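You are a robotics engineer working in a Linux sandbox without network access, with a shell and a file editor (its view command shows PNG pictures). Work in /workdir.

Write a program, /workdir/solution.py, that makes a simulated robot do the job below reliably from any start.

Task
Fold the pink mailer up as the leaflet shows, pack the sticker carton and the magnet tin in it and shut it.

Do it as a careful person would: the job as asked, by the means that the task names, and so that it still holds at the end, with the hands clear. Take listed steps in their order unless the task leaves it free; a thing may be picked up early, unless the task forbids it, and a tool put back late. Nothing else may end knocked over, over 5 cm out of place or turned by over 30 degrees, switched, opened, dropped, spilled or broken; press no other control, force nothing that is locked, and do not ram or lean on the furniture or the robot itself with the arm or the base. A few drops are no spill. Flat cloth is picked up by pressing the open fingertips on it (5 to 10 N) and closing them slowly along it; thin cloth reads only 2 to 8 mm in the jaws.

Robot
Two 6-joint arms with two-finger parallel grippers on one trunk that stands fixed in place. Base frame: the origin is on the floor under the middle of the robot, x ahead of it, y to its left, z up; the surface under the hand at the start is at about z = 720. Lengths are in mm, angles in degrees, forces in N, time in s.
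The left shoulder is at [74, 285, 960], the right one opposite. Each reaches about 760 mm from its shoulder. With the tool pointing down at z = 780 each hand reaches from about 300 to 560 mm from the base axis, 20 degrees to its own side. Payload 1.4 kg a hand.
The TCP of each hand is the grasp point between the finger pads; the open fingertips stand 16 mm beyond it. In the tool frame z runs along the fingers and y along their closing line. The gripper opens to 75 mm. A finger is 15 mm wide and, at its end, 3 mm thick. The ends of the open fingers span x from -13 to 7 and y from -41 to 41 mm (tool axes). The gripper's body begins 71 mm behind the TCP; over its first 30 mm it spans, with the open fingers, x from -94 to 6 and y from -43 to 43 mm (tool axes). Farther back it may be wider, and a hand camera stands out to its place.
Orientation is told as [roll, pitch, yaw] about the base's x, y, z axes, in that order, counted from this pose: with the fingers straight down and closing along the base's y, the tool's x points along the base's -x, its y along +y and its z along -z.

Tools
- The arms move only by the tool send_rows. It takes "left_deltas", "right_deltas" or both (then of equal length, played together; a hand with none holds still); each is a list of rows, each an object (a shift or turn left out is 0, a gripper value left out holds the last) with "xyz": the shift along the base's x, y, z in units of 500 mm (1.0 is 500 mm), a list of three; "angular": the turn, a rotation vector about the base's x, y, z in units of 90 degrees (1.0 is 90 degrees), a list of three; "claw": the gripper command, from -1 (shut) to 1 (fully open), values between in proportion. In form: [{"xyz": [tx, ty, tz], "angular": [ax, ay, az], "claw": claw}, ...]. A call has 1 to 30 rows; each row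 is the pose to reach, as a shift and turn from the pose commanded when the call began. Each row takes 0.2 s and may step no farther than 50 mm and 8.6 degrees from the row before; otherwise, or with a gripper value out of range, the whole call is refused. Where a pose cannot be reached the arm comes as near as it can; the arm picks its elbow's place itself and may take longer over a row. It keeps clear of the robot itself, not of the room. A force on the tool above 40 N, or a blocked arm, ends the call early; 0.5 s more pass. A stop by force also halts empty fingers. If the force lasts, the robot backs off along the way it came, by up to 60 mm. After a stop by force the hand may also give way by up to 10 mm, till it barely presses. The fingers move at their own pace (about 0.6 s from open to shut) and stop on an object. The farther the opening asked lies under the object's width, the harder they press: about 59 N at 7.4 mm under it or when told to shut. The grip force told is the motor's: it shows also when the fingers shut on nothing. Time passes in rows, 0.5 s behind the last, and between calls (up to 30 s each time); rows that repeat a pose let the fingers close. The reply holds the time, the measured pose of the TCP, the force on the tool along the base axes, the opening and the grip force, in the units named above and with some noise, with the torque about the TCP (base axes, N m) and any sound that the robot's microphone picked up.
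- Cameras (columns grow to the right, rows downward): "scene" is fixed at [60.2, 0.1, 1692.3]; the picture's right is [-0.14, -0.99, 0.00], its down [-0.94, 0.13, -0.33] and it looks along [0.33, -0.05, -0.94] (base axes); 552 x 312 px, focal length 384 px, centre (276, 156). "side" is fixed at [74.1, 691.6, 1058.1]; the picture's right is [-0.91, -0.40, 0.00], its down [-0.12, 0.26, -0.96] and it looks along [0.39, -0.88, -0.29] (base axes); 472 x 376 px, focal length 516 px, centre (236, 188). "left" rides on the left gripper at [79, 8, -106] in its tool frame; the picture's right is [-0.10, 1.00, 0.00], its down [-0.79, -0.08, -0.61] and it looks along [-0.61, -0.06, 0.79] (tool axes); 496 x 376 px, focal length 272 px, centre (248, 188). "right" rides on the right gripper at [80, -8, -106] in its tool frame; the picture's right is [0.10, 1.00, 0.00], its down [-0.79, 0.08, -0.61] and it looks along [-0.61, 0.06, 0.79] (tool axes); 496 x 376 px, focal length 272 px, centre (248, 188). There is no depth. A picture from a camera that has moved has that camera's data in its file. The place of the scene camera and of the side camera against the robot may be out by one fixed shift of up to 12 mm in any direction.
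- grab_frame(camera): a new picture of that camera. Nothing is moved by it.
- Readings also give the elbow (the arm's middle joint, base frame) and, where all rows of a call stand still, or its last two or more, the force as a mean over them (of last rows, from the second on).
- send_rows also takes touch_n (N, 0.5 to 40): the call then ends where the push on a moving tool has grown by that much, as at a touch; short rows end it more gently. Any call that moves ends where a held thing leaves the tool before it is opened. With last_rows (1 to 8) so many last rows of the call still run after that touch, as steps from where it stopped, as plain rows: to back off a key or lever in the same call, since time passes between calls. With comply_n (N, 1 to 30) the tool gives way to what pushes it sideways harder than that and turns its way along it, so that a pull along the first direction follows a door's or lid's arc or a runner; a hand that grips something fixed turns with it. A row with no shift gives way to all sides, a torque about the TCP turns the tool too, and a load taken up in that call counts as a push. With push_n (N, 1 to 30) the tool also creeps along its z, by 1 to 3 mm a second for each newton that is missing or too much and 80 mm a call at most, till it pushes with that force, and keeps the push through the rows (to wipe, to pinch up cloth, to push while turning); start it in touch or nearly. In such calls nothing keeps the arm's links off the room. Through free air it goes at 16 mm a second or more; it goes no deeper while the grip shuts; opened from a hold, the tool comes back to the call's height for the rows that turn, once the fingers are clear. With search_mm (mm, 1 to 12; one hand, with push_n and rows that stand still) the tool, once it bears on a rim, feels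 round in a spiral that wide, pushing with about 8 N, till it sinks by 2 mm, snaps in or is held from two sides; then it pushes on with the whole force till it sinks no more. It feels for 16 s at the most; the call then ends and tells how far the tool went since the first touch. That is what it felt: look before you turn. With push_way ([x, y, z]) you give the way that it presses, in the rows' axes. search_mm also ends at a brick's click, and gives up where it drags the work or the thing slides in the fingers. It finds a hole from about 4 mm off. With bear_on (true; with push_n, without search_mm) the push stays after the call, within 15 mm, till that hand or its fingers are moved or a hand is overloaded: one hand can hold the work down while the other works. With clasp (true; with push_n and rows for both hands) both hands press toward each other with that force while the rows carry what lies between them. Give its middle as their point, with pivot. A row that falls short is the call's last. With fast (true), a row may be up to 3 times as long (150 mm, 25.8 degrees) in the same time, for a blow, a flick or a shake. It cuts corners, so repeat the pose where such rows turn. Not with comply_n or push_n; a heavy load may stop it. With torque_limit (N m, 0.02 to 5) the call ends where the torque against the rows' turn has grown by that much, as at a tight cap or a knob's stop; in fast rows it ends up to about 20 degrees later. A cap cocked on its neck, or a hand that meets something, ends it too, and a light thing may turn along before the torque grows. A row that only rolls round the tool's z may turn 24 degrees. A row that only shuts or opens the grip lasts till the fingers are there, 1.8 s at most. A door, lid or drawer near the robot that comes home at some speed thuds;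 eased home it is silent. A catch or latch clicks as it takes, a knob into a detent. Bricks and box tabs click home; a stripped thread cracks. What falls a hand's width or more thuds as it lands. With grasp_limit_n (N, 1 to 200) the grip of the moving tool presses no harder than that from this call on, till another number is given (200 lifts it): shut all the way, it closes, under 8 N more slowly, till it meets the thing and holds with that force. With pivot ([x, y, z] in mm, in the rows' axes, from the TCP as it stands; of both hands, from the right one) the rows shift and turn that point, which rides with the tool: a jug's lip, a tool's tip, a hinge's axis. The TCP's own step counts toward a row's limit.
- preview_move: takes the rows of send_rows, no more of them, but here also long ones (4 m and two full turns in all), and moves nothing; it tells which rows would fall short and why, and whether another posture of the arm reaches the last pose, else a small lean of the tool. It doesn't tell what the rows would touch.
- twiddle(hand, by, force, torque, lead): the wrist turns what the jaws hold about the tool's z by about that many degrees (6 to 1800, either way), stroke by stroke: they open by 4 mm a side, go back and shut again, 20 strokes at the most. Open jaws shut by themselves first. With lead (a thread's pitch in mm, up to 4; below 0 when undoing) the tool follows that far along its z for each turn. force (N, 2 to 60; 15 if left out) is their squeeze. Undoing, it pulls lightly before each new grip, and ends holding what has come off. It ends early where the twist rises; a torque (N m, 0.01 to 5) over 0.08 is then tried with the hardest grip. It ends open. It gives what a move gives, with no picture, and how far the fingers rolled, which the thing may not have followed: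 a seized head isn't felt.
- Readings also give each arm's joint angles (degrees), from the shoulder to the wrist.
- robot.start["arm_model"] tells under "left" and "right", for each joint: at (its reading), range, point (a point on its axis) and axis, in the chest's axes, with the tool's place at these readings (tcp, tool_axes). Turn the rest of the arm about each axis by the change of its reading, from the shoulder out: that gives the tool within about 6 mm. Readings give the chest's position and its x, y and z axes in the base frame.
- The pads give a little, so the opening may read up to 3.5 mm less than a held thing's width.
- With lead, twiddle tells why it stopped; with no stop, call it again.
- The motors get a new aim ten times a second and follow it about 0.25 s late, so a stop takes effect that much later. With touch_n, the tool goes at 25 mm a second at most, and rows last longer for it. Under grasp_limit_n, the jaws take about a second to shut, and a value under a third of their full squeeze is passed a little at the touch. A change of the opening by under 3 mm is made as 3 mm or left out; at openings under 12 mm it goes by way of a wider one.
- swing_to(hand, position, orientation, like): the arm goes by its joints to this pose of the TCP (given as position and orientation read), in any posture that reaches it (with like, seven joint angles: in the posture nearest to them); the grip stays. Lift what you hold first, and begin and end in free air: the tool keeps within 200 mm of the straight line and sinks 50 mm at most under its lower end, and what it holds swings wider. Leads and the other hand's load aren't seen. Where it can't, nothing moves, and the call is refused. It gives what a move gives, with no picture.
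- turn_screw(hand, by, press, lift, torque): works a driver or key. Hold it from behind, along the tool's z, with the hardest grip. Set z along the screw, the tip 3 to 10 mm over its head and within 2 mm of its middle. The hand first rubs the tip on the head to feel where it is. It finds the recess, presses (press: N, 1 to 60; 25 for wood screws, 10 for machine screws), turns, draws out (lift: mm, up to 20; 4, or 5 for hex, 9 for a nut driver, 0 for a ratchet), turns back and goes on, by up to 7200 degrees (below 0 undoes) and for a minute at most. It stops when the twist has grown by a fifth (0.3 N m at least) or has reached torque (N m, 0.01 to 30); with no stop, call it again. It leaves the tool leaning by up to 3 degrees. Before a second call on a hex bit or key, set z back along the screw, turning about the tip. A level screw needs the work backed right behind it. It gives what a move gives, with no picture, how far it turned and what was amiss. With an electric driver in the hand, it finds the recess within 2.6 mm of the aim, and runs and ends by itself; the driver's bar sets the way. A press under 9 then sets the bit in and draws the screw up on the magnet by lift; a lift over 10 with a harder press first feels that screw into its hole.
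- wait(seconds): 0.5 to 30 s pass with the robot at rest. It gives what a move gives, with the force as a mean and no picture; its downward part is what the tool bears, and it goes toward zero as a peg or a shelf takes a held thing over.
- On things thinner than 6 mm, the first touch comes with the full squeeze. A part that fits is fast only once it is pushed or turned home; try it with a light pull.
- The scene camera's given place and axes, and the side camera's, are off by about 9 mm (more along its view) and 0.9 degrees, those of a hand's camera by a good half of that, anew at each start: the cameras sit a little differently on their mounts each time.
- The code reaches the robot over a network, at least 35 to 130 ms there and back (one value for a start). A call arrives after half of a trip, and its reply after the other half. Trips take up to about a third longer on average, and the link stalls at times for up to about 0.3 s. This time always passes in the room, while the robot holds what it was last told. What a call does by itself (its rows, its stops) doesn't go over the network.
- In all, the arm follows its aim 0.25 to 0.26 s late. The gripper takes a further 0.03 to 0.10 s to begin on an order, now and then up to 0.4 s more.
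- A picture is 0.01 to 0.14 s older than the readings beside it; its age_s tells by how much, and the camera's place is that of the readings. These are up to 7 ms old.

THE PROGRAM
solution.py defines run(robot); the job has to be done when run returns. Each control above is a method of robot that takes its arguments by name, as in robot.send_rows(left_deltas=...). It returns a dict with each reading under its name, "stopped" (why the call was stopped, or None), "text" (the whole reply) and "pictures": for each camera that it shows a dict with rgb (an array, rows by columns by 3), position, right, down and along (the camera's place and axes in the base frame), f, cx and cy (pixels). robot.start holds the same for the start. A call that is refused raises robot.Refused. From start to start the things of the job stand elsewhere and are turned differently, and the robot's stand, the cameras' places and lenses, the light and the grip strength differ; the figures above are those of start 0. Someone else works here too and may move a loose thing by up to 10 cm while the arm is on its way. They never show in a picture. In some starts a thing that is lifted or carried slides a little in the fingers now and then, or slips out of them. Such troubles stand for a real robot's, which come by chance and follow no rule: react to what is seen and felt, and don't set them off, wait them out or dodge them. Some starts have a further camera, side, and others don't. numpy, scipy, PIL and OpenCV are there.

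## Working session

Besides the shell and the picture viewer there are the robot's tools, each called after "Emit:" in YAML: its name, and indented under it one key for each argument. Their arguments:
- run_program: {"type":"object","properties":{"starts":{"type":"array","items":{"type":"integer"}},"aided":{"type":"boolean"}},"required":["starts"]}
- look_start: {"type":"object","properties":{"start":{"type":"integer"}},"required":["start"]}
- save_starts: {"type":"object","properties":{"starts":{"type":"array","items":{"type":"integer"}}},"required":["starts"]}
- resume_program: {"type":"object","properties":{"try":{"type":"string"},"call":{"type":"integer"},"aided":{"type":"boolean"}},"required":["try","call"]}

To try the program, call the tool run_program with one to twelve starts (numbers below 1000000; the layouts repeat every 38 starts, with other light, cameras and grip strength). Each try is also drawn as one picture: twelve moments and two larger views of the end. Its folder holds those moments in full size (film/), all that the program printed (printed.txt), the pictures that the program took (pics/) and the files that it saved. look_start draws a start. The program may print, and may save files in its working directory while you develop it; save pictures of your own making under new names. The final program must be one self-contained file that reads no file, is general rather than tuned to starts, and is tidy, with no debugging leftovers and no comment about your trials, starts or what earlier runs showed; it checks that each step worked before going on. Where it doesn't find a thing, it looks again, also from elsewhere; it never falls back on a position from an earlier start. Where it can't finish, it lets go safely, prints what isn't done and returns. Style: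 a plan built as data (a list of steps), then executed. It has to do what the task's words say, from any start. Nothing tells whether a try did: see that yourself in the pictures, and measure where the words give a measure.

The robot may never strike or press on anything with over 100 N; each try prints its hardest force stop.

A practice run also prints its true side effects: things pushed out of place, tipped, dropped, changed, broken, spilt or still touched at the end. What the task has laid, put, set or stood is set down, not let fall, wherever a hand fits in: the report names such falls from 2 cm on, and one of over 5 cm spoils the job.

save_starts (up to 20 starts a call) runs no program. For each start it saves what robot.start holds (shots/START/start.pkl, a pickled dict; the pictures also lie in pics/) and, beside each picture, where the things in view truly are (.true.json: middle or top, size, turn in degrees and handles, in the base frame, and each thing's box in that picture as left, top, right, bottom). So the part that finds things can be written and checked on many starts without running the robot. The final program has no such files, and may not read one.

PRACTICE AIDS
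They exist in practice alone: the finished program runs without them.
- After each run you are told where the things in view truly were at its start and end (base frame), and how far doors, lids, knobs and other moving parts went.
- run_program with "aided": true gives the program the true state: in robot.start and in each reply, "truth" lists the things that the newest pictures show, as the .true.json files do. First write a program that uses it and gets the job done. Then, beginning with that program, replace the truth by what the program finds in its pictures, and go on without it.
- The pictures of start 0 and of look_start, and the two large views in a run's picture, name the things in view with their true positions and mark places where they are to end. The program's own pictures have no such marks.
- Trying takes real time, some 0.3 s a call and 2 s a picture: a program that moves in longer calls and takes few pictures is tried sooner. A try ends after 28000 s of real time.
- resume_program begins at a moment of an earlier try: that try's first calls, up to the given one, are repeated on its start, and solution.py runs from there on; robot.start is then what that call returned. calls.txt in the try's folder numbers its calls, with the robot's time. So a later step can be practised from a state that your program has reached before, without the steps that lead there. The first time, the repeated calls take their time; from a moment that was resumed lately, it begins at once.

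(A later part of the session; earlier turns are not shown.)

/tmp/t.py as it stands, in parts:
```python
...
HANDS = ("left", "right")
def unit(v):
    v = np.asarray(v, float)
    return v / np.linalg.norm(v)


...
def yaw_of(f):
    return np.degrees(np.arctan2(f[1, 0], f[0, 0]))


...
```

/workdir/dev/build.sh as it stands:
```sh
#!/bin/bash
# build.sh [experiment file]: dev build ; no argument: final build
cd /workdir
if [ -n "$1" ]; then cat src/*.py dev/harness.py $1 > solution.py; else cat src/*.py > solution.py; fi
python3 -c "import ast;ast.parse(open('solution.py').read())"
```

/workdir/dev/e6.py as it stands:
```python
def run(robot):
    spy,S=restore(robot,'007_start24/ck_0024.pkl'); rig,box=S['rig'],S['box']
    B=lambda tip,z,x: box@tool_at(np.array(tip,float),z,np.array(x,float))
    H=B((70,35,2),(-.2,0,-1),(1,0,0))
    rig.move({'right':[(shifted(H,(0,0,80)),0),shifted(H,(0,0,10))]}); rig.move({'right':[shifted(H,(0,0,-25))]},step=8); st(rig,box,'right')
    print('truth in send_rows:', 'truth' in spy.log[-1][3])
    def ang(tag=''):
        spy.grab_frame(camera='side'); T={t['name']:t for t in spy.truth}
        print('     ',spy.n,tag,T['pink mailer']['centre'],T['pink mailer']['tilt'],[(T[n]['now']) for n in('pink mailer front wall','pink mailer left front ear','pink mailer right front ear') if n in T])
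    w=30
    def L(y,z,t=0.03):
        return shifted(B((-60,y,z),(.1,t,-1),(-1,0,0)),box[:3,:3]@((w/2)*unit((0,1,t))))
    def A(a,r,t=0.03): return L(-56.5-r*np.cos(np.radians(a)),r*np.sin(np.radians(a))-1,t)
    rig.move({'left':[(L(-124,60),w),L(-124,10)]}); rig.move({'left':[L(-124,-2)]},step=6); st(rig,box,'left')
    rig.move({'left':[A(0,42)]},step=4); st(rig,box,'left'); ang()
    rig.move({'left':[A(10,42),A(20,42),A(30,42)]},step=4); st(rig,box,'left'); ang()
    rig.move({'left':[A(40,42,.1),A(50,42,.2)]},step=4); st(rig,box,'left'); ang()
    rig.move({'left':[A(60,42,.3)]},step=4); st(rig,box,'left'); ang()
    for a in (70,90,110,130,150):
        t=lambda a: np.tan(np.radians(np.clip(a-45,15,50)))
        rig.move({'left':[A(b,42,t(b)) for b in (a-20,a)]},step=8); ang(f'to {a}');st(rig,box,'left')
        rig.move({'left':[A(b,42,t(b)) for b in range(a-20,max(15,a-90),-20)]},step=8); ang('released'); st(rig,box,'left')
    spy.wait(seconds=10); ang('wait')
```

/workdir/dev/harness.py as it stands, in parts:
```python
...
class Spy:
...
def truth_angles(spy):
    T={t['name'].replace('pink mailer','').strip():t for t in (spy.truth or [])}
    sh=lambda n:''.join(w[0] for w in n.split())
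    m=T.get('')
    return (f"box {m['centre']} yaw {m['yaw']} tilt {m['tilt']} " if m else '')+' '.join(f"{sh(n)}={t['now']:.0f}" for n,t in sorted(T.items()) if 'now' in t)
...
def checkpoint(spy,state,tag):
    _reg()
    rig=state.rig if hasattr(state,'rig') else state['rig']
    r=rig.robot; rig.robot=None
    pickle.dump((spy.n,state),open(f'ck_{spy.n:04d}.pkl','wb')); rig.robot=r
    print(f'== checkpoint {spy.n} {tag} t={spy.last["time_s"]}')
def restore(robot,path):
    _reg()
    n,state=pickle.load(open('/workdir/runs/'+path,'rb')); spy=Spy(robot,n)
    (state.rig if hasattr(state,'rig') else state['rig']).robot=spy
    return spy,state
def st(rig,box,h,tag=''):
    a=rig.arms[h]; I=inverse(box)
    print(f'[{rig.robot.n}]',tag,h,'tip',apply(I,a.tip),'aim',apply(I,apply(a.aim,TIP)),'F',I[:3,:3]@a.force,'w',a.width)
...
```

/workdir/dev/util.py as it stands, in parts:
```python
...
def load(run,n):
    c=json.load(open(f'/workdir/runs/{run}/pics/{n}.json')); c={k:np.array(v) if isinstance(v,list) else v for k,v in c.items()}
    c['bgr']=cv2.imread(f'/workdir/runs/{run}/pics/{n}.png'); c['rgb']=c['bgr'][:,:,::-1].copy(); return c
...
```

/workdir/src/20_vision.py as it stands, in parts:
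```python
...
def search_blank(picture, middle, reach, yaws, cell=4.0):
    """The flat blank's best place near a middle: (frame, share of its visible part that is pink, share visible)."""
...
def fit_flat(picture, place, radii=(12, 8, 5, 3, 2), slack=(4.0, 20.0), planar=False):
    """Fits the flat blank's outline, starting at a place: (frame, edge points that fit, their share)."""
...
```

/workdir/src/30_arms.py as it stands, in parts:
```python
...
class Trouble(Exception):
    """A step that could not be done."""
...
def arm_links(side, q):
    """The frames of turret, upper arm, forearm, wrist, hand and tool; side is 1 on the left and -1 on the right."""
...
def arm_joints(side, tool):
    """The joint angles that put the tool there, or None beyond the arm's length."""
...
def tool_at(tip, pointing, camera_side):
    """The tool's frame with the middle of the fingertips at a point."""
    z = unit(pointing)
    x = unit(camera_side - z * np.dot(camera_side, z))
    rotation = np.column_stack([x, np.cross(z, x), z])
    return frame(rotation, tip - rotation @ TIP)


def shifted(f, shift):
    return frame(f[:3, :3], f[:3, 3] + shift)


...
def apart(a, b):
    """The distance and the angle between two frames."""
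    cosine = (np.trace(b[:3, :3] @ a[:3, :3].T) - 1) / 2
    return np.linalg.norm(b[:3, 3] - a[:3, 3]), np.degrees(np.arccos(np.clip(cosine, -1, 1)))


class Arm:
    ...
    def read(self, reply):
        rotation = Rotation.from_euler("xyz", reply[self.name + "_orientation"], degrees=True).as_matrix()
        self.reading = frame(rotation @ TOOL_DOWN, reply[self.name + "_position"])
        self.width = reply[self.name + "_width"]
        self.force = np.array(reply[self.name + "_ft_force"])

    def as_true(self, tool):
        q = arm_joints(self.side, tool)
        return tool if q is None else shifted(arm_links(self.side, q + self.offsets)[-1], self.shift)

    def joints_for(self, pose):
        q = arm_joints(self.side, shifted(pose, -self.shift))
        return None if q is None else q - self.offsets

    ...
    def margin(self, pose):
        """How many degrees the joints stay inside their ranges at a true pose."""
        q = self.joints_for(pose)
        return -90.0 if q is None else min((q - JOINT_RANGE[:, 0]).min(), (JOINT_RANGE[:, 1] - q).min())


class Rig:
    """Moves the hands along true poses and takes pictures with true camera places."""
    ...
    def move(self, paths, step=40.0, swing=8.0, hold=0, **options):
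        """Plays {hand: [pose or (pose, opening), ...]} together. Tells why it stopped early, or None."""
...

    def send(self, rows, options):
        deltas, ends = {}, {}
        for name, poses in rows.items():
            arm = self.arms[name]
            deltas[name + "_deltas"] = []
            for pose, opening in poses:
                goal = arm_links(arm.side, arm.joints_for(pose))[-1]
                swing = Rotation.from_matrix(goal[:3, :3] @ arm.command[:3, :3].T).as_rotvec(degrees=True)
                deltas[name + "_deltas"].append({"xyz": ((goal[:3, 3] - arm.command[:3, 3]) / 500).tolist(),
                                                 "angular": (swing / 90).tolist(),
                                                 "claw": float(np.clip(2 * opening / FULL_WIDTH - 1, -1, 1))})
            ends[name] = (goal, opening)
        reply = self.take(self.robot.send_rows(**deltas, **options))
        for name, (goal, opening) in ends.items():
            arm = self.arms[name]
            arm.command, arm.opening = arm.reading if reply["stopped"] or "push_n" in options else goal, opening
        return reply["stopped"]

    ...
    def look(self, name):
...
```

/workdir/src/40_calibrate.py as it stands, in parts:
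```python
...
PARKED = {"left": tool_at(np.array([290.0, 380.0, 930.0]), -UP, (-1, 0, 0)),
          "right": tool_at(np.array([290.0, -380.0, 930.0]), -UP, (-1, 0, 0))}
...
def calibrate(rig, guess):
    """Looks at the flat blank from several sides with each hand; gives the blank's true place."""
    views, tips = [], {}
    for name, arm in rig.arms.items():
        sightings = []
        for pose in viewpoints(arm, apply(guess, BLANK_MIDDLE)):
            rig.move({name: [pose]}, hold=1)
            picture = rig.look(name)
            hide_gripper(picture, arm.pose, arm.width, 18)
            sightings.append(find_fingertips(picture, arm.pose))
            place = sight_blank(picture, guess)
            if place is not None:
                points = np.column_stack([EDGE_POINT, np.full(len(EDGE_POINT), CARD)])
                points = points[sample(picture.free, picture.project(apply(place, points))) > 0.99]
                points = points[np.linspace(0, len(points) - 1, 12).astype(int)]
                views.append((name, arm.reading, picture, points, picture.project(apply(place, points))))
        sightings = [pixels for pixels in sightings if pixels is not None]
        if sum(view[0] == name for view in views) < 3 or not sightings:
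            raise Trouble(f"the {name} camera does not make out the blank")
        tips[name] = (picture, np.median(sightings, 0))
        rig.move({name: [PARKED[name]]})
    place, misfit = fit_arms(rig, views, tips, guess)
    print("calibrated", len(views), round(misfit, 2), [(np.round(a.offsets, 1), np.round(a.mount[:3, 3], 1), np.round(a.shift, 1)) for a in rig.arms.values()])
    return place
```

```bash
cd /workdir && cat dev/dev_tab.py; python3 - <<'EOF'
import json,glob,os
for s in range(38):
    T={}
    for f in glob.glob(f'shots/{s}/**/*.true.json',recursive=True):
        for t in json.load(open(f))['things']: T[t['name']]=t
    g=lambda n:(('%4d %4d %4d'%(*T[n]['centre'][:2],T[n]['yaw'])) if n in T else '      -       ')
    print('%2d'%s,g('pink mailer'),'|',g('sticker carton'),'|',g('magnet tin'),'side' if glob.glob(f'shots/{s}/**/*side.png',recursive=True) else '')
EOF
```

```text
import json,pickle,numpy as np,cv2,glob
for s in range(38):
    T={}
    for f in glob.glob(f'shots/{s}/pics/*.true.json'):
        for t in json.load(open(f))['things']: T[t['name']]=t
    d=pickle.load(open(f'shots/{s}/start.pkl','rb'))
    m=T['pink mailer'];c=T.get('sticker carton');n=T.get('magnet tin')
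    print(s,m['centre'],m['size'],m['yaw'],'|',c and (c['centre'],c['size'],c['yaw']),'|',n and (n['centre'],n['size']),'|',T['pink mailer inside']['size'], len(T), list(d['pictures']), d['chest position'])
print(sorted(T))
ims=[]
for s in range(38):
    d=pickle.load(open(f'shots/{s}/start.pkl','rb'))
    im=d['pictures']['scene']['rgb'][:,:,::-1].copy()
    im=cv2.resize(im,(552,312))
    cv2.putText(im,str(s),(5,25),0,0.8,(0,255,255),2)
    ims.append(im)
while len(ims)%12: ims.append(np.zeros_like(ims[0]))
for k in range(0,len(ims),12):
    cv2.imwrite(f'v/all{k//12}.png',np.vstack([np.hstack(ims[k+3*r:k+3*r+3]) for r in range(4)]))
 0  371 -136  -17 |  348  199  -45 |  403 -407  -75 side
 1  293  -98  -81 |  384  206  -19 |  385 -393  109 side
 2  404 -142  -93 |  511  222    3 |  519 -375 -101 side
 3  448   67 -108 |  552  317   92 |  526 -316  -45 side
 4  465 -100  -89 |  568  277  136 |  574 -318    6 side
 5  362  -28  -56 |  366  275  169 |  394 -364 -164 side
 6  359   61 -115 |  367  347  -99 |  448 -279 -111 side
 7  372   89 -128 |  451  390  -57 |  467 -251  146 side
 8  316 -126  -56 |  311  150   -3 |  348 -439 -166 side
 9  396  -15 -117 |  353  318 -138 |  423 -267  -35 side
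10  448 -149  -99 |  526  188 -135 |  517 -401   94 side
11  332   65  176 |  350  332  -59 |  339 -304  148 side
12  402 -155 -159 |  423  110   94 |  431 -500    9 side
13  293  -42  -68 |  366  340   18 |  387 -345  -61 side
14  455  -87 -104 |  520  342  -38 |  567 -306   75 side
15  444  112 -121 |  401  353 -145 |  483 -218  173 side
16  382   79 -129 |  449  383  168 |  425 -301  123 side
17  470  -65 -115 |  463  220 -125 |  546 -406   79 side
18  396 -197  -84 |  503  193  121 |  531 -442  -14 side
19  436  -38  -84 |  576  327  -65 |  585 -243 -157 side
20  278 -112  -94 |  436  207 -170 |  373 -422    6 side
21  448 -194 -107 |  498  158 -119 |  496 -414  -85 side
22  427   -3  -49 |  397  290 -168 |  482 -347   67 side
23  336 -145  -94 |  431  171  -19 |  449 -417    8 side
24  320   -9  -87 |  391  304   54 |  417 -287   41 side
25  426 -136 -125 |  526  240  123 |  519 -422   86 side
26  468   32 -127 |  469  354  -59 |  516 -319  177 side
27  460  -35  -48 |  495  257  -29 |  429 -382  173 side
28  469  -82   17 |  552  241   44 |  490 -306  112 side
29  437  -25  -75 |  501  291 -112 |  549 -296  -90 side
30  308  -44 -108 |  359  353  152 |  350 -331  -78 side
31  292 -237  -68 |  407  162  159 |  434 -470   88 side
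32  367  -36  -74 |  418  322  175 |  410 -317   84 side
33  371 -144  143 |  489  291  -17 |  488 -378 -145 side
34  451 -116 -106 |  423  190 -172 |  469 -424   16 side
35  472 -175   -5 |  465  243 -172 |  543 -410  158 side
36  430   68 -174 |  496  350  130 |  480 -276  112 side
37  408   34  128 |  354  339 -113 |  448 -208  -86 side
```

View /workdir/v/all0.png

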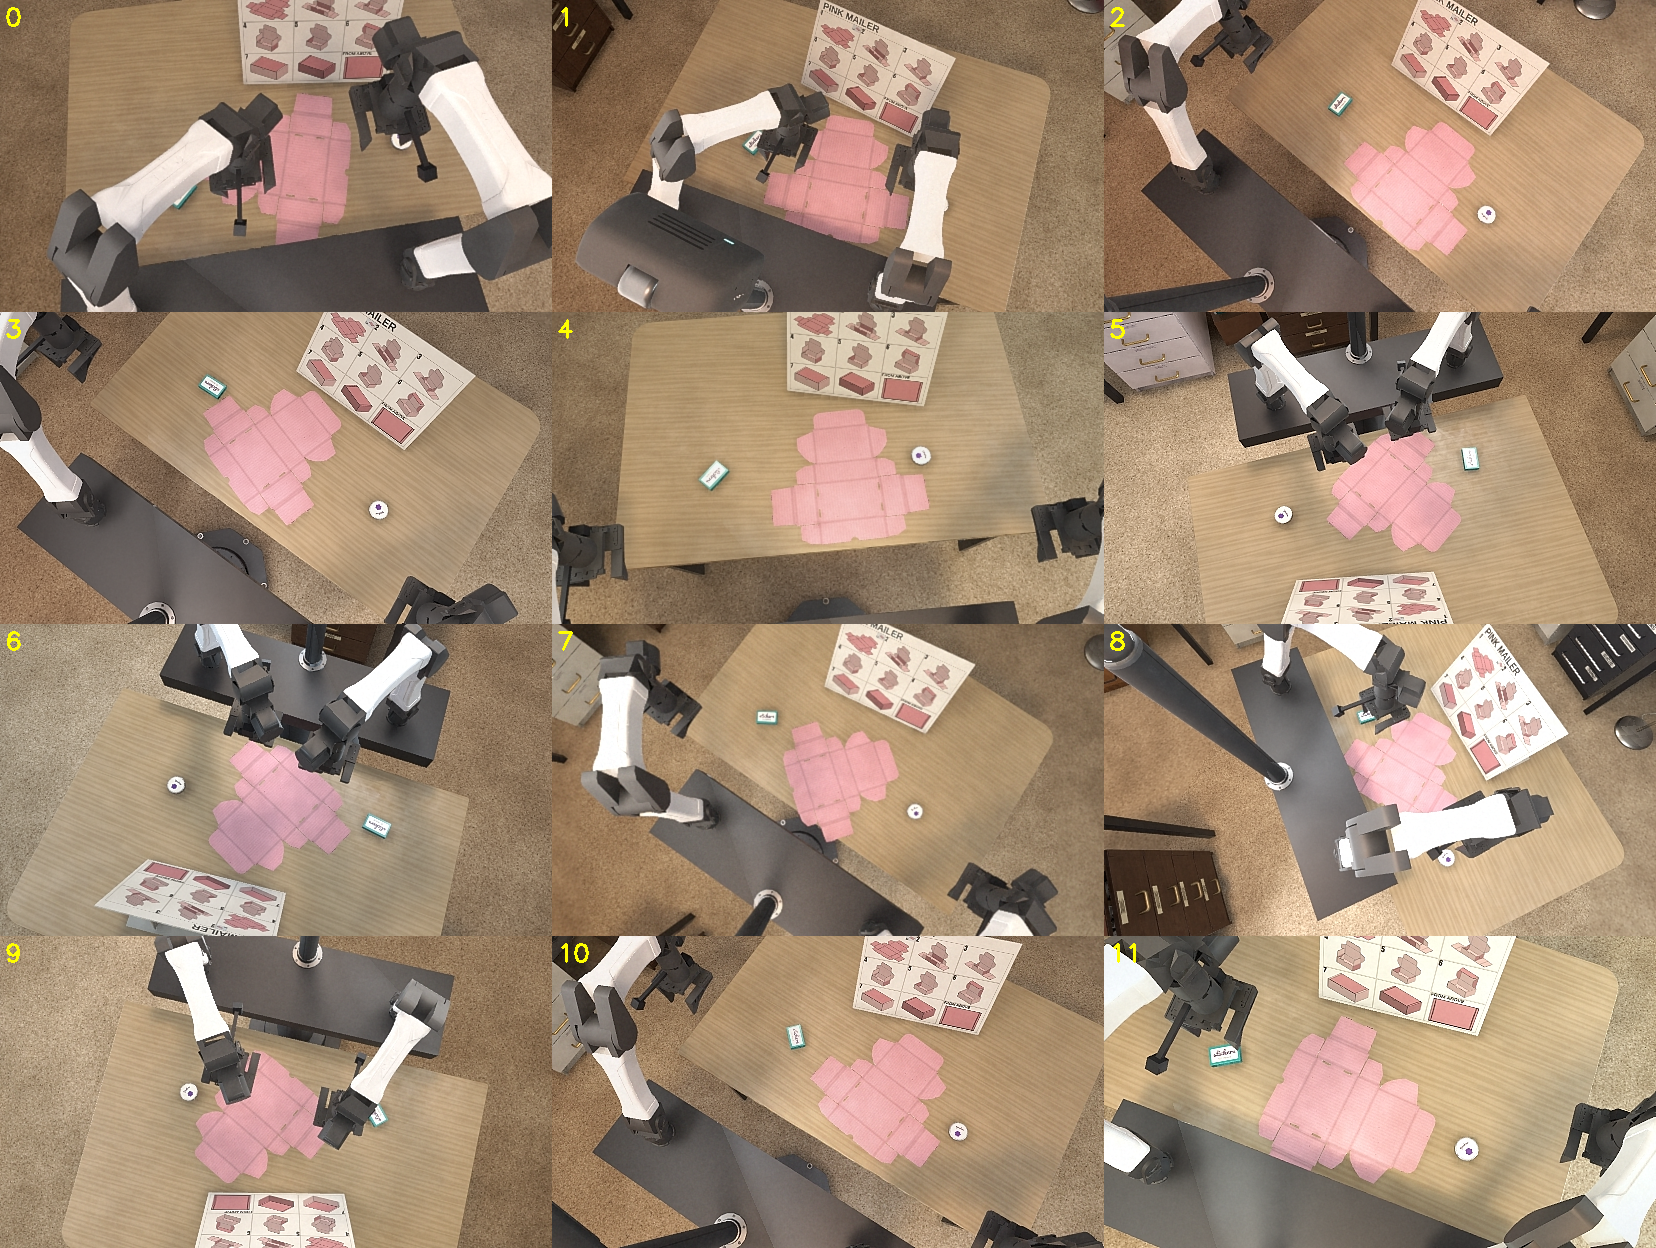

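```bash
cd /workdir && cat > dev/e4.py <<'EOF'
def preview(rig,paths):
    d={}
    for h,poses in paths.items():
        arm=rig.arms[h]; d[h+'_deltas']=[]
        for goal in poses:
            sw=Rotation.from_matrix(goal[:3,:3]@arm.command[:3,:3].T).as_rotvec(degrees=True)
            d[h+'_deltas'].append({'xyz':((goal[:3,3]-arm.command[:3,3])/500).tolist(),'angular':(sw/90).tolist()})
    return rig.robot._r.preview_move(**d)
def run(robot):
    spy=Spy(robot); rig=Rig(spy)
    rig.move({h:[PARKED[h]] for h in HANDS})
    p=rig.look('scene'); g,_,_=search_blank(p,(400,-50),330,np.arange(0,360,5),cell=6); g,_,_=fit_flat(p,g,(5,3,2),planar=True)
    box=calibrate(rig,g); print(box[:3,3],yaw_of(box),truth_angles(spy))
    checkpoint(spy,dict(rig=rig,box=box),'cal')
    for cam in ((-1,0,0),(0,1,0),(0,-1,0)):
      for lean in (0,.5):
        for z in (722,780):
            T=lambda x,z: tool_at(np.array([x,100.,z]),(lean,0,-1),np.array(cam,float))
            r=preview(rig,{'left':[T(380,850),T(380,z)]+[T(x,z) for x in range(360,150,-10)]})
            print(cam,lean,z,r['text'][:260].replace('\n',' | '))
    print(r.keys(), r['text'])
EOF
dev/build.sh dev/e4.py
```

```text
(no output)
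```

Emit:
run_program:
  starts: [19]
  aided: true

```text
start 19: the program crashed; ended at 6 s after 4 calls; force stops 0; side effects: none; picture: runs/012_start19/film.png
truly, at the start (base frame, mm): pink mailer middle [436.0, -38.0, 721.0], turned -84.0 degrees; sticker carton middle [576.0, 327.0, 728.0], turned -65.0 degrees; pink mailer inside top [440.0, -37.0, 723.0], turned -84.0 degrees; magnet tin middle [585.0, -243.0, 728.0], turned -157.0 degrees; pink mailer left front ear middle [339.0, 67.0, 721.0], turned to -0.0 degrees (shut 90.0, open 0.0); pink mailer left inner wall middle [415.0, 149.0, 721.0], turned to 0.0 degrees (shut 90.0, open 0.0); pink mailer left wall top middle [418.0, 117.0, 721.0], turned to 0.0 degrees (shut 90.0, open 0.0); pink mailer left outer wall middle [422.0, 85.0, 721.0], turned to -0.0 degrees (shut 90.0, open 0.0); pink mailer front wall middle [351.0, -47.0, 721.0], turned to -0.0 degrees (shut 90.0, open 0.0); pink mailer left back ear middle [507.0, 86.0, 721.0], turned to 0.0 degrees (shut 90.0, open 0.0); pink mailer back wall middle [521.0, -28.0, 721.0], turned to -0.0 degrees (shut 90.0, open 0.0); pink mailer left lid wing middle [594.0, 85.0, 721.0], turned to 0.0 degrees (shut 90.0, open 0.0); pink mailer right front ear middle [365.0, -161.0, 721.0], turned to 0.0 degrees (shut 90.0, open 0.0); pink mailer right outer wall middle [450.0, -160.0, 721.0], turned to -0.0 degrees (shut 90.0, open 0.0); pink mailer right inner wall middle [457.0, -225.0, 721.0], turned to 0.0 degrees (shut 90.0, open 0.0); pink mailer lid middle [605.0, -19.0, 721.0], turned to 0.0 degrees (shut 90.0, open 0.0)
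truly, at the end (base frame, mm): pink mailer middle [436.0, -38.0, 721.0], turned -84.0 degrees; sticker carton middle [576.0, 327.0, 728.0], turned -65.0 degrees; pink mailer inside top [440.0, -37.0, 723.0], turned -84.0 degrees; magnet tin middle [585.0, -243.0, 728.0], turned -157.0 degrees; pink mailer back wall middle [521.0, -28.0, 721.0], turned to -0.0 degrees (shut 90.0, open 0.0); pink mailer front wall middle [351.0, -47.0, 721.0], turned to -0.0 degrees (shut 90.0, open 0.0); pink mailer left back ear middle [507.0, 86.0, 721.0], turned to 0.0 degrees (shut 90.0, open 0.0); pink mailer left outer wall middle [422.0, 85.0, 721.0], turned to -0.0 degrees (shut 90.0, open 0.0); pink mailer right back ear middle [533.0, -142.0, 721.0], turned to 0.0 degrees (shut 90.0, open 0.0); pink mailer right outer wall middle [450.0, -160.0, 721.0], turned to -0.0 degrees (shut 90.0, open 0.0); pink mailer lid middle [605.0, -19.0, 721.0], turned to 0.0 degrees (shut 90.0, open 0.0); pink mailer left wall top middle [418.0, 117.0, 721.0], turned to 0.0 degrees (shut 90.0, open 0.0); pink mailer right wall top middle [453.0, -193.0, 721.0], turned to 0.0 degrees (shut 90.0, open 0.0); pink mailer left front ear middle [339.0, 67.0, 721.0], turned to -0.0 degrees (shut 90.0, open 0.0); pink mailer right front ear middle [365.0, -161.0, 721.0], turned to 0.0 degrees (shut 90.0, open 0.0); pink mailer left lid wing middle [594.0, 85.0, 721.0], turned to 0.0 degrees (shut 90.0, open 0.0)
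truly, parts that move: pink mailer left front ear turns from 90 (shut) to 0 (open) degrees: -0 at the start, -0 to -0 on the way, -0 at the end; pink mailer left inner wall turns from 90 (shut) to 0 (open) degrees: 0 at the start, 0 to 0 on the way, 0 at the end; pink mailer left wall top turns from 90 (shut) to 0 (open) degrees: 0 at the start, 0 to 0 on the way, 0 at the end; pink mailer left outer wall turns from 90 (shut) to 0 (open) degrees: -0 at the start, -0 to -0 on the way, -0 at the end; pink mailer front wall turns from 90 (shut) to 0 (open) degrees: -0 at the start, -0 to -0 on the way, -0 at the end; pink mailer left back ear turns from 90 (shut) to 0 (open) degrees: 0 at the start, 0 to 0 on the way, 0 at the end; pink mailer back wall turns from 90 (shut) to 0 (open) degrees: -0 at the start, -0 to -0 on the way, -0 at the end; pink mailer left lid wing turns from 90 (shut) to 0 (open) degrees: 0 at the start, 0 to 0 on the way, 0 at the end
Traceback (most recent call last):
  File "solution.py", line 656, in run
    box=calibrate(rig,g); print(box[:3,3],yaw_of(box),truth_angles(spy))
  File "solution.py", line 581, in calibrate
    rig.move({name: [pose]}, hold=1)
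    ~~~~~~~~^^^^^^^^^^^^^^^^^^^^^^^^
  File "solution.py", line 469, in move
    raise Trouble(f"the {name} hand cannot reach")
<run_path>.Trouble: the left hand cannot reach
```

```bash
cd /workdir && python3 - <<'EOF'
s=open('src/30_arms.py').read()
s=s.replace('''    def send(self, rows, options):''','''    def travel(self, goals, hold=0):
        """Takes hands through free air by their joints: {hand: pose or (pose, opening)}."""
        paths = {}
        for name, goal in goals.items():
            arm = self.arms[name]
            pose, opening = goal if isinstance(goal, tuple) else (goal, arm.opening)
            if arm.margin(pose) < -3:
                raise Trouble(f"the {name} hand cannot reach")
            paths[name] = (arm, arm.joints_for(arm.aim), arm.joints_for(pose), opening)

        def at(share):
            return [arm.at_joints(a + share * (b - a)) for arm, a, b, _ in paths.values()]

        count = 1
        while max((np.array(apart(a, b)) / (45, 8)).max() for k in range(count)
                  for a, b in zip(at(k / count), at((k + 1) / count))) > 1:
            count += 1
        poses = [at((k + 1) / count) for k in range(count)]
        return self.move({name: [(row[n], path[3]) for row in poses] for n, (name, path) in enumerate(paths.items())},
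                         step=48, swing=8.4, hold=hold)

    def send(self, rows, options):''')
s=s.replace('''            arm.command, arm.opening = arm.reading if reply["stopped"] or "push_n" in options else goal, opening
        return reply["stopped"]''','''            short = f"{name} hand out of reach" in reply["text"]
            arm.command = arm.reading if reply["stopped"] or short or "push_n" in options else goal
            arm.opening = opening
        return reply["stopped"]''')
s=s.replace('''    def as_true(self, tool):
        q = arm_joints(self.side, tool)
        return tool if q is None else shifted(arm_links(self.side, q + self.offsets)[-1], self.shift)
''','''    def at_joints(self, q):
        return shifted(arm_links(self.side, q + self.offsets)[-1], self.shift)

    def as_true(self, tool):
        q = arm_joints(self.side, tool)
        return tool if q is None else self.at_joints(q)
''')
open('src/30_arms.py','w').write(s)
s=open('src/40_calibrate.py').read()
s=s.replace("rig.move({name: [pose]}, hold=1)","rig.travel({name: pose}, hold=1)").replace("rig.move({name: [PARKED[name]]})","rig.travel({name: PARKED[name]})")
open('src/40_calibrate.py','w').write(s)
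EOF
sed -i 's/rig.move({h:\[PARKED\[h\]\] for h in HANDS})/rig.travel(PARKED)/' dev/e4.py; dev/build.sh dev/e4.py
```

```text
(no output)
```

Emit:
run_program:
  starts: [19]
  aided: true

```text
start 19: the program ran to its end; ended at 40 s after 36 calls; force stops 0; side effects: none; picture: runs/013_start19/film.png
truly, at the start (base frame, mm): pink mailer middle [436.0, -38.0, 721.0], turned -84.0 degrees; sticker carton middle [576.0, 327.0, 728.0], turned -65.0 degrees; pink mailer inside top [440.0, -37.0, 723.0], turned -84.0 degrees; magnet tin middle [585.0, -243.0, 728.0], turned -157.0 degrees; pink mailer left front ear middle [339.0, 67.0, 721.0], turned to -0.0 degrees (shut 90.0, open 0.0); pink mailer left inner wall middle [415.0, 149.0, 721.0], turned to 0.0 degrees (shut 90.0, open 0.0); pink mailer left wall top middle [418.0, 117.0, 721.0], turned to 0.0 degrees (shut 90.0, open 0.0); pink mailer left outer wall middle [422.0, 85.0, 721.0], turned to -0.0 degrees (shut 90.0, open 0.0); pink mailer front wall middle [351.0, -47.0, 721.0], turned to -0.0 degrees (shut 90.0, open 0.0); pink mailer left back ear middle [507.0, 86.0, 721.0], turned to 0.0 degrees (shut 90.0, open 0.0); pink mailer back wall middle [521.0, -28.0, 721.0], turned to -0.0 degrees (shut 90.0, open 0.0); pink mailer left lid wing middle [594.0, 85.0, 721.0], turned to 0.0 degrees (shut 90.0, open 0.0); pink mailer right front ear middle [365.0, -161.0, 721.0], turned to 0.0 degrees (shut 90.0, open 0.0); pink mailer right outer wall middle [450.0, -160.0, 721.0], turned to -0.0 degrees (shut 90.0, open 0.0); pink mailer right inner wall middle [457.0, -225.0, 721.0], turned to 0.0 degrees (shut 90.0, open 0.0); pink mailer lid middle [605.0, -19.0, 721.0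], turned to 0.0 degrees (shut 90.0, open 0.0)
truly, at the end (base frame, mm): pink mailer middle [436.0, -38.0, 721.0], turned -84.0 degrees; sticker carton middle [576.0, 327.0, 728.0], turned -65.0 degrees; pink mailer inside top [440.0, -37.0, 723.0], turned -84.0 degrees; magnet tin middle [585.0, -243.0, 728.0], turned -157.0 degrees; pink mailer right inner wall middle [457.0, -225.0, 721.0], turned to 0.0 degrees (shut 90.0, open 0.0); pink mailer right front ear middle [365.0, -161.0, 721.0], turned to 0.0 degrees (shut 90.0, open 0.0); pink mailer right wall top middle [453.0, -193.0, 721.0], turned to 0.0 degrees (shut 90.0, open 0.0); pink mailer left inner wall middle [415.0, 149.0, 721.0], turned to 0.0 degrees (shut 90.0, open 0.0); pink mailer right outer wall middle [450.0, -160.0, 721.0], turned to -0.0 degrees (shut 90.0, open 0.0); pink mailer left wall top middle [418.0, 117.0, 721.0], turned to 0.0 degrees (shut 90.0, open 0.0); pink mailer left front ear middle [339.0, 67.0, 721.0], turned to -0.0 degrees (shut 90.0, open 0.0); pink mailer left outer wall middle [422.0, 85.0, 721.0], turned to -0.0 degrees (shut 90.0, open 0.0); pink mailer front wall middle [351.0, -47.0, 721.0], turned to -0.0 degrees (shut 90.0, open 0.0); pink mailer right back ear middle [533.0, -142.0, 721.0], turned to 0.0 degrees (shut 90.0, open 0.0); pink mailer left back ear middle [507.0, 86.0, 721.0], turned to 0.0 degrees (shut 90.0, open 0.0)
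truly, parts that move: pink mailer left front ear turns from 90 (shut) to 0 (open) degrees: -0 at the start, -0 to -0 on the way, -0 at the end; pink mailer left inner wall turns from 90 (shut) to 0 (open) degrees: 0 at the start, 0 to 0 on the way, 0 at the end; pink mailer left wall top turns from 90 (shut) to 0 (open) degrees: 0 at the start, 0 to 0 on the way, 0 at the end; pink mailer left outer wall turns from 90 (shut) to 0 (open) degrees: -0 at the start, -0 to -0 on the way, -0 at the end; pink mailer front wall turns from 90 (shut) to 0 (open) degrees: -0 at the start, -0 to -0 on the way, -0 at the end; pink mailer left back ear turns from 90 (shut) to 0 (open) degrees: 0 at the start, 0 to 0 on the way, 0 at the end; pink mailer back wall turns from 90 (shut) to 0 (open) degrees: -0 at the start, -0 to -0 on the way, -0 at the end; pink mailer left lid wing turns from 90 (shut) to 0 (open) degrees: 0 at the start, 0 to 0 on the way, 0 at the end
ear posture reaches the last pose from here)
(-1, 0, 0) 0.5 780 left hand would fall short: row 8, 9, 10, 11, 12, 13, 14, 15, 16, 17, 18, 19, 20, 21, 22, 23 (row 8: the arm would meet the robot's body; short by 6.0 mm and 0.0 degrees; no clear posture reaches the last pose from here)
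(0, 1, 0) 0 722 left hand would fall short: row 17, 18, 19, 20, 21, 22, 23 (row 17: the arm would meet the robot's body; short by 7.0 mm and 0.0 degrees; no clear posture reaches the last pose from here)
(0, 1, 0) 0 780 left hand would fall short: row 17, 18, 19, 20, 21, 22, 23 (row 17: the arm would meet the robot's body; short by 8.0 mm and 0.0 degrees; no clear posture reaches the last pose from here)
(0, 1, 0) 0.5 722 left hand would fall short: row 14, 15, 16, 17, 18, 19, 20, 21, 22, 23 (row 14: the arm would meet the robot's body; short by 13.0 mm and 0.0 degrees; no clear posture reaches the last pose from here)
(0, 1, 0) 0.5 780 left hand would fall short: row 14, 15, 16, 17, 18, 19, 20, 21, 22, 23 (row 14: the arm would meet the robot's body; short by 9.0 mm and 0.0 degrees; no clear posture reaches the last pose from here)
(0, -1, 0) 0 722 left hand would fall short: row 5, 6, 7, 8, 9, 10, 11, 12, 13, 14, 15, 16, 17, 18, 19, 20, 21, 22, 23 (row 5: joint 6 at its end (1 is at the shoulder); short by 9.0 mm and 0.0 degrees; no clear posture reaches the last pose from here)
(0, -1, 0) 0 780 left hand would fall short: row 5, 6, 7, 8, 9, 10, 11, 12, 13, 14, 15, 16, 17, 18, 19, 20, 21, 22, 23 (row 5: joint 6 at its end (1 is at the shoulder); short by 9.0 mm and 0.0 degrees; no clear posture reaches the last pose from here)
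(0, -1, 0) 0.5 722 left hand would fall short: row 1, 2, 3, 4, 5, 6, 7, 8, 9, 10, 11, 12, 13, 14, 15, 16, 17, 18, 19, 20, 21, 22, 23 (row 1: joint 6 at its end (1 is at the shoulder); short by 5.0 mm and 2.0 degrees; no clear posture reaches the last pose from here)
(0, -1, 0) 0.5 780 left hand would fall short: row 1, 2, 3, 4, 5, 6, 7, 8, 9, 10, 11, 12, 13, 14, 15, 16, 17, 18, 19, 20, 21, 22, 23 (row 1: joint 6 at its end (1 is at the shoulder); short by 5.0 mm and 2.0 degrees; no clear posture reaches the last pose from here)
dict_keys(['stopped', 'text', 'left hand would fall short', 'truth', 'pictures']) left hand would fall short: row 1, 2, 3, 4, 5, 6, 7, 8, 9, 10, 11, 12, 13, 14, 15, 16, 17, 18, 19, 20, 21, 22, 23 (row 1: joint 6 at its end (1 is at the shoulder); short by 5.0 mm and 2.0 degrees; no clear posture reaches the last pose from here)
```

```bash
cd /workdir && cut -c1-400 runs/013_start19/printed.txt | sed -E 's/row [0-9]+(, [0-9]+)+ //' | head -16; cat runs/013_start19/calls.txt | sed -n 20,28p | cut -c1-150
```

```text
calibrated 10 0.46 [(array([-0.1,  0.2,  0.5, -0.9,  3. , -0.6]), array([  81. ,    6.1, -106.5]), array([-5.2, -9. , -0.4])), (array([-0.2,  0.1,  0.1, -1.3, -2. , -0.6]), array([  86.7,   -7. , -114.6]), array([-2. , -5.8, -0.1]))]
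[435.2 -37.4 720. ] -83.00735245679448 box [436.0, -38.0, 721.0] yaw -84.0 tilt 0 fw=-0 lbe=0 lfe=-0 liw=0 low=-0 lwt=0 rbe=0 rfe=0 riw=0 row=-0 rwt=0
== checkpoint 24 cal t=37.1
(-1, 0, 0) 0 722 left hand would fall short: (row 13: the arm would meet the robot's body; short by 4.0 mm and 0.0 degrees; no clear posture reaches the last pose from here; it does with the tool turned by [0.0, 15.0, 0.0] degrees
(-1, 0, 0) 0 780 left hand would fall short: row 23 (row 23: the arm would meet the robot's body; short by 11.0 mm and 0.0 degrees; no clear posture reaches the last pose from here)
(-1, 0, 0) 0.5 722 left hand would fall short: (row 8: the arm would meet the robot's body; short by 7.0 mm and 0.0 degrees; no clear posture reaches the last pose from here)
(-1, 0, 0) 0.5 780 left hand would fall short: (row 8: the arm would meet the robot's body; short by 6.0 mm and 0.0 degrees; no clear posture reaches the last pose from here)
(0, 1, 0) 0 722 left hand would fall short: (row 17: the arm would meet the robot's body; short by 7.0 mm and 0.0 degrees; no clear posture reaches the last pose from here)
(0, 1, 0) 0 780 left hand would fall short: (row 17: the arm would meet the robot's body; short by 8.0 mm and 0.0 degrees; no clear posture reaches the last pose from here)
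(0, 1, 0) 0.5 722 left hand would fall short: (row 14: the arm would meet the robot's body; short by 13.0 mm and 0.0 degrees; no clear posture reaches the last pose from here)
(0, 1, 0) 0.5 780 left hand would fall short: (row 14: the arm would meet the robot's body; short by 9.0 mm and 0.0 degrees; no clear posture reaches the last pose from here)
(0, -1, 0) 0 722 left hand would fall short: (row 5: joint 6 at its end (1 is at the shoulder); short by 9.0 mm and 0.0 degrees; no clear posture reaches the last pose from here)
(0, -1, 0) 0 780 left hand would fall short: (row 5: joint 6 at its end (1 is at the shoulder); short by 9.0 mm and 0.0 degrees; no clear posture reaches the last pose from here)
(0, -1, 0) 0.5 722 left hand would fall short: (row 1: joint 6 at its end (1 is at the shoulder); short by 5.0 mm and 2.0 degrees; no clear posture reaches the last pose from here)
(0, -1, 0) 0.5 780 left hand would fall short: (row 1: joint 6 at its end (1 is at the shoulder); short by 5.0 mm and 2.0 degrees; no clear posture reaches the last pose from here)
dict_keys(['stopped', 'text', 'left hand would fall short', 'truth', 'pictures']) left hand would fall short: (row 1: joint 6 at its end (1 is at the shoulder); short by 5.0 mm and 2.0 degrees; no clear posture reaches the last pose from here)
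20 30.9 s send_rows
21 31.0 s grab_frame
22 33.8 s send_rows
23 33.9 s grab_frame
24 37.1 s send_rows
25 38.1 s preview_move
26 38.2 s preview_move
27 38.3 s preview_move
28 38.5 s preview_move
```

```bash
cd /workdir && sed -i 's#007_start24/ck_0024.pkl#013_start19/ck_0024.pkl#' dev/e6.py && dev/build.sh dev/e6.py
```

```text
(no output)
```

Emit:
resume_program:
  try: "013_start19"
  call: 24
  aided: true

```text
start 19: the program ran to its end; ended at 87 s after 34 calls; force stops 0; side effects: order box is still touched; picture: runs/014_start19/film.png
truly, at the start (base frame, mm): pink mailer middle [436.0, -38.0, 721.0], turned -84.0 degrees; sticker carton middle [576.0, 327.0, 728.0], turned -65.0 degrees; pink mailer inside top [440.0, -37.0, 723.0], turned -84.0 degrees; magnet tin middle [585.0, -243.0, 728.0], turned -157.0 degrees; pink mailer left front ear middle [339.0, 67.0, 721.0], turned to -0.0 degrees (shut 90.0, open 0.0); pink mailer left inner wall middle [415.0, 149.0, 721.0], turned to 0.0 degrees (shut 90.0, open 0.0); pink mailer left wall top middle [418.0, 117.0, 721.0], turned to 0.0 degrees (shut 90.0, open 0.0); pink mailer left outer wall middle [422.0, 85.0, 721.0], turned to -0.0 degrees (shut 90.0, open 0.0); pink mailer front wall middle [351.0, -47.0, 721.0], turned to -0.0 degrees (shut 90.0, open 0.0); pink mailer left back ear middle [507.0, 86.0, 721.0], turned to 0.0 degrees (shut 90.0, open 0.0); pink mailer back wall middle [521.0, -28.0, 721.0], turned to -0.0 degrees (shut 90.0, open 0.0); pink mailer left lid wing middle [594.0, 85.0, 721.0], turned to 0.0 degrees (shut 90.0, open 0.0); pink mailer right front ear middle [365.0, -161.0, 721.0], turned to 0.0 degrees (shut 90.0, open 0.0); pink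 mailer right outer wall middle [450.0, -160.0, 721.0], turned to -0.0 degrees (shut 90.0, open 0.0); pink mailer right inner wall middle [457.0, -225.0, 721.0], turned to 0.0 degrees (shut 90.0, open 0.0); pink mailer lid middle [605.0, -19.0, 721.0], turned to 0.0 degrees (shut 90.0, open 0.0)
truly, at the end (base frame, mm): pink mailer middle [442.0, -34.0, 721.0], turned -87.0 degrees; sticker carton middle [576.0, 327.0, 728.0], turned -65.0 degrees; pink mailer inside top [446.0, -34.0, 723.0], turned -87.0 degrees; magnet tin middle [585.0, -243.0, 728.0], turned -157.0 degrees; pink mailer right outer wall middle [449.0, -157.0, 722.0], turned to 0.0 degrees (shut 90.0, open 0.0); pink mailer right back ear middle [533.0, -144.0, 722.0], turned to 0.0 degrees (shut 90.0, open 0.0); pink mailer front wall middle [356.0, -39.0, 722.0], turned to 0.1 degrees (shut 90.0, open 0.0); pink mailer left front ear middle [351.0, 75.0, 722.0], turned to 0.0 degrees (shut 90.0, open 0.0); pink mailer right wall top middle [451.0, -190.0, 722.0], turned to -0.0 degrees (shut 90.0, open 0.0); pink mailer back wall middle [528.0, -30.0, 721.0], turned to 0.0 degrees (shut 90.0, open 0.0); pink mailer left outer wall middle [435.0, 88.0, 722.0], turned to -0.0 degrees (shut 90.0, open 0.0); pink mailer right inner wall middle [452.0, -222.0, 722.0], turned to -0.0 degrees (shut 90.0, open 0.0); pink mailer right front ear middle [364.0, -154.0, 722.0], turned to 0.0 degrees (shut 90.0, open 0.0); pink mailer left wall top middle [433.0, 121.0, 722.0], turned to 0.0 degrees (shut 90.0, open 0.0); pink mailer right lid wing middle [619.0, -128.0, 722.0], turned to 0.0 degrees (shut 90.0, open 0.0); pink mailer lid middle [612.0, -25.0, 721.0], turned to -0.0 degrees (shut 90.0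, open 0.0)
truly, parts that move: pink mailer left front ear turns from 90 (shut) to 0 (open) degrees: -0 at the start, -0 to -0 on the way, 0 at the end; pink mailer left inner wall turns from 90 (shut) to 0 (open) degrees: 0 at the start, 0 to 0 on the way, -0 at the end; pink mailer left wall top turns from 90 (shut) to 0 (open) degrees: 0 at the start, 0 to 0 on the way, 0 at the end; pink mailer left outer wall turns from 90 (shut) to 0 (open) degrees: -0 at the start, -0 to -0 on the way, -0 at the end; pink mailer front wall turns from 90 (shut) to 0 (open) degrees: -0 at the start, -0 to 0.1 on the way, 0.1 at the end; pink mailer left back ear turns from 90 (shut) to 0 (open) degrees: 0 at the start, 0 to 0 on the way, 0 at the end; pink mailer back wall turns from 90 (shut) to 0 (open) degrees: -0 at the start, -0 to -0 on the way, 0 at the end; pink mailer left lid wing turns from 90 (shut) to 0 (open) degrees: 0 at the start, 0 to 0 on the way, -0 at the end
[26]  right tip [71.1 36.   0.8] aim [ 70.  35. -23.] F [ 1.8 -6.4  9.7] w 0.0
truth in send_rows: True
[28]  left tip [ -59.1 -107.     2.2] aim [ -60.  -109.    -1.6] F [-0.1 -1.1  0.5] w 30.3
[29]  left tip [-62.9 -90.8   1.1] aim [-60.  -83.5  -0.6] F [ 2.2 -0.7 -0.5] w 30.3
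      30  [441.0, -35.0, 721.0] 0 [0.0, 0.0, 0.0]
[31]  left tip [-61.2 -81.8  16.6] aim [-60.  -77.9  20.4] F [ 0.4  0.1 -0.9] w 30.3
      32  [442.0, -35.0, 721.0] 0 [0.1, 0.0, 0.0]
[33]  left tip [-61.4 -69.9  31.4] aim [-60.  -68.8  34.1] F [ 2.4  2.9 -1.4] w 30.3
      34  [442.0, -35.0, 721.0] 0 [0.1, 0.0, 0.0]
[35]  left tip [-60.9 -64.   36. ] aim [-60.  -63.1  39.7] F [0.2 1.1 0.1] w 30.3
      36  [442.0, -35.0, 721.0] 0 [0.1, 0.0, 0.0]
      38 to 70 [442.0, -34.0, 721.0] 0 [0.1, 0.0, 0.0]
[38]  left tip [-60.6 -58.5  42. ] aim [-60.  -57.3  44.8] F [ 3.4  2.6 -1.5] w 30.3
      40 released [442.0, -34.0, 721.0] 0 [0.1, 0.0, 0.0]
[40]  left tip [-59.9 -76.2  26.7] aim [-60.  -78.4  23.9] F [-0.6 -0.2  0.3] w 30.3
      42 to 90 [442.0, -34.0, 721.0] 0 [0.1, 0.0, 0.0]
[42]  left tip [-59.7 -43.9  53.5] aim [-60.  -45.9  51.6] F [1.4 0.1 1.1] w 30.3
      44 released [442.0, -34.0, 721.0] 0 [0.1, 0.0, 0.0]
[44]  left tip [-60.6 -75.5  26.8] aim [-60.  -78.4  23.9] F [ 0.4 -0.1  1. ] w 30.3
      46 to 110 [442.0, -34.0, 721.0] 0 [0.1, 0.0, 0.0]
[46]  left tip [-60.3 -32.4  51.1] aim [-60.  -32.5  50. ] F [ 3.4  0.5 -1.4] w 30.3
      48 released [442.0, -34.0, 721.0] 0 [0.1, 0.0, 0.0]
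[48]  left tip [-59.2 -75.   26.2] aim [-60.  -78.4  23.9] F [-1.7 -1.5 -0.2] w 30.3
      50 to 130 [442.0, -34.0, 721.0] 0 [0.1, 0.0, 0.0]
[50]  left tip [-61.1 -21.4  44.1] aim [-60.  -19.9  42.7] F [-2.2 -1.6  1.4] w 30.3
      52 released [442.0, -34.0, 721.0] 0 [0.1, 0.0, 0.0]
[52]  left tip [-58.7 -68.6  36.5] aim [-60.  -69.   35.1] F [-1.7 -1.5 -0.1] w 30.3
      54 to 150 [442.0, -34.0, 721.0] 0 [0.1, 0.0, 0.0]
[54]  left tip [-59.7 -10.5  33. ] aim [-60.  -10.5  31.5] F [ 0.3 -0.5  1.8] w 30.3
      56 released [442.0, -34.0, 721.0] 0 [0.1, 0.0, 0.0]
[56]  left tip [-59.7 -58.   43.7] aim [-60.  -57.3  44.8] F [ 2.5  0.4 -2. ] w 30.3
      58 wait [442.0, -34.0, 721.0] 0 [0.1, 0.0, 0.0]
```

```bash
cd /workdir && cat > dev/e6.py <<'EOF'
def run(robot):
    spy,S=restore(robot,'013_start19/ck_0024.pkl'); rig,box=S['rig'],S['box']
    B=lambda tip,z,x: box@tool_at(np.array(tip,float),z,np.array(x,float))
    H=B((-10,35,2),(-.4,0,-1),(1,0,0))
    rig.travel({'right':(shifted(H,(0,0,60)),30)});rig.move({'right':[shifted(H,(0,0,10)),shifted(H,(0,0,-32))]},step=12); st(rig,box,'right')
    def ang(tag=''):
        T={t['name']:t for t in spy.truth}
        print('     ',spy.n,tag,T['pink mailer']['centre'],T['pink mailer']['tilt'],[(T[n]['now']) for n in('pink mailer front wall','pink mailer left front ear','pink mailer right front ear') if n in T])
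    w=30
    def L(y,z,t=0.03):
        return shifted(B((-25,y,z),(.1,t,-1),(-1,0,0)),box[:3,:3]@((w/2)*unit((0,1,t))))
    def A(a,r,t=0.03): return L(-56.5-r*np.cos(np.radians(a)),r*np.sin(np.radians(a))-1,t)
    def see(tag=''): spy.grab_frame(camera='side'); ang(tag)
    rig.travel({'left':(L(-124,60),w)}); rig.move({'left':[L(-124,10),L(-124,-3)]},step=8); st(rig,box,'left'); see()
    rig.move({'left':[A(0,42)]},step=4); st(rig,box,'left'); ang()
    rig.move({'left':[A(10,42),A(20,42),A(30,42)]},step=4); st(rig,box,'left'); ang(); see()
    rig.move({'left':[A(40,42,.1),A(50,42,.2)]},step=4); st(rig,box,'left'); see()
    rig.move({'left':[A(60,42,.3)]},step=4); st(rig,box,'left'); see()
    for a in (70,90,110,130,150):
        t=lambda a: np.tan(np.radians(np.clip(a-45,15,50)))
        rig.move({'left':[A(b,42,t(b)) for b in (a-20,a)]},step=8); see(f'to {a}');st(rig,box,'left')
        rig.move({'left':[A(b,42,t(b)) for b in range(a-20,max(15,a-90),-20)]},step=8); see('released')
    spy.wait(seconds=10); see('wait')
EOF
dev/build.sh dev/e6.py
```

```text
(no output)
```

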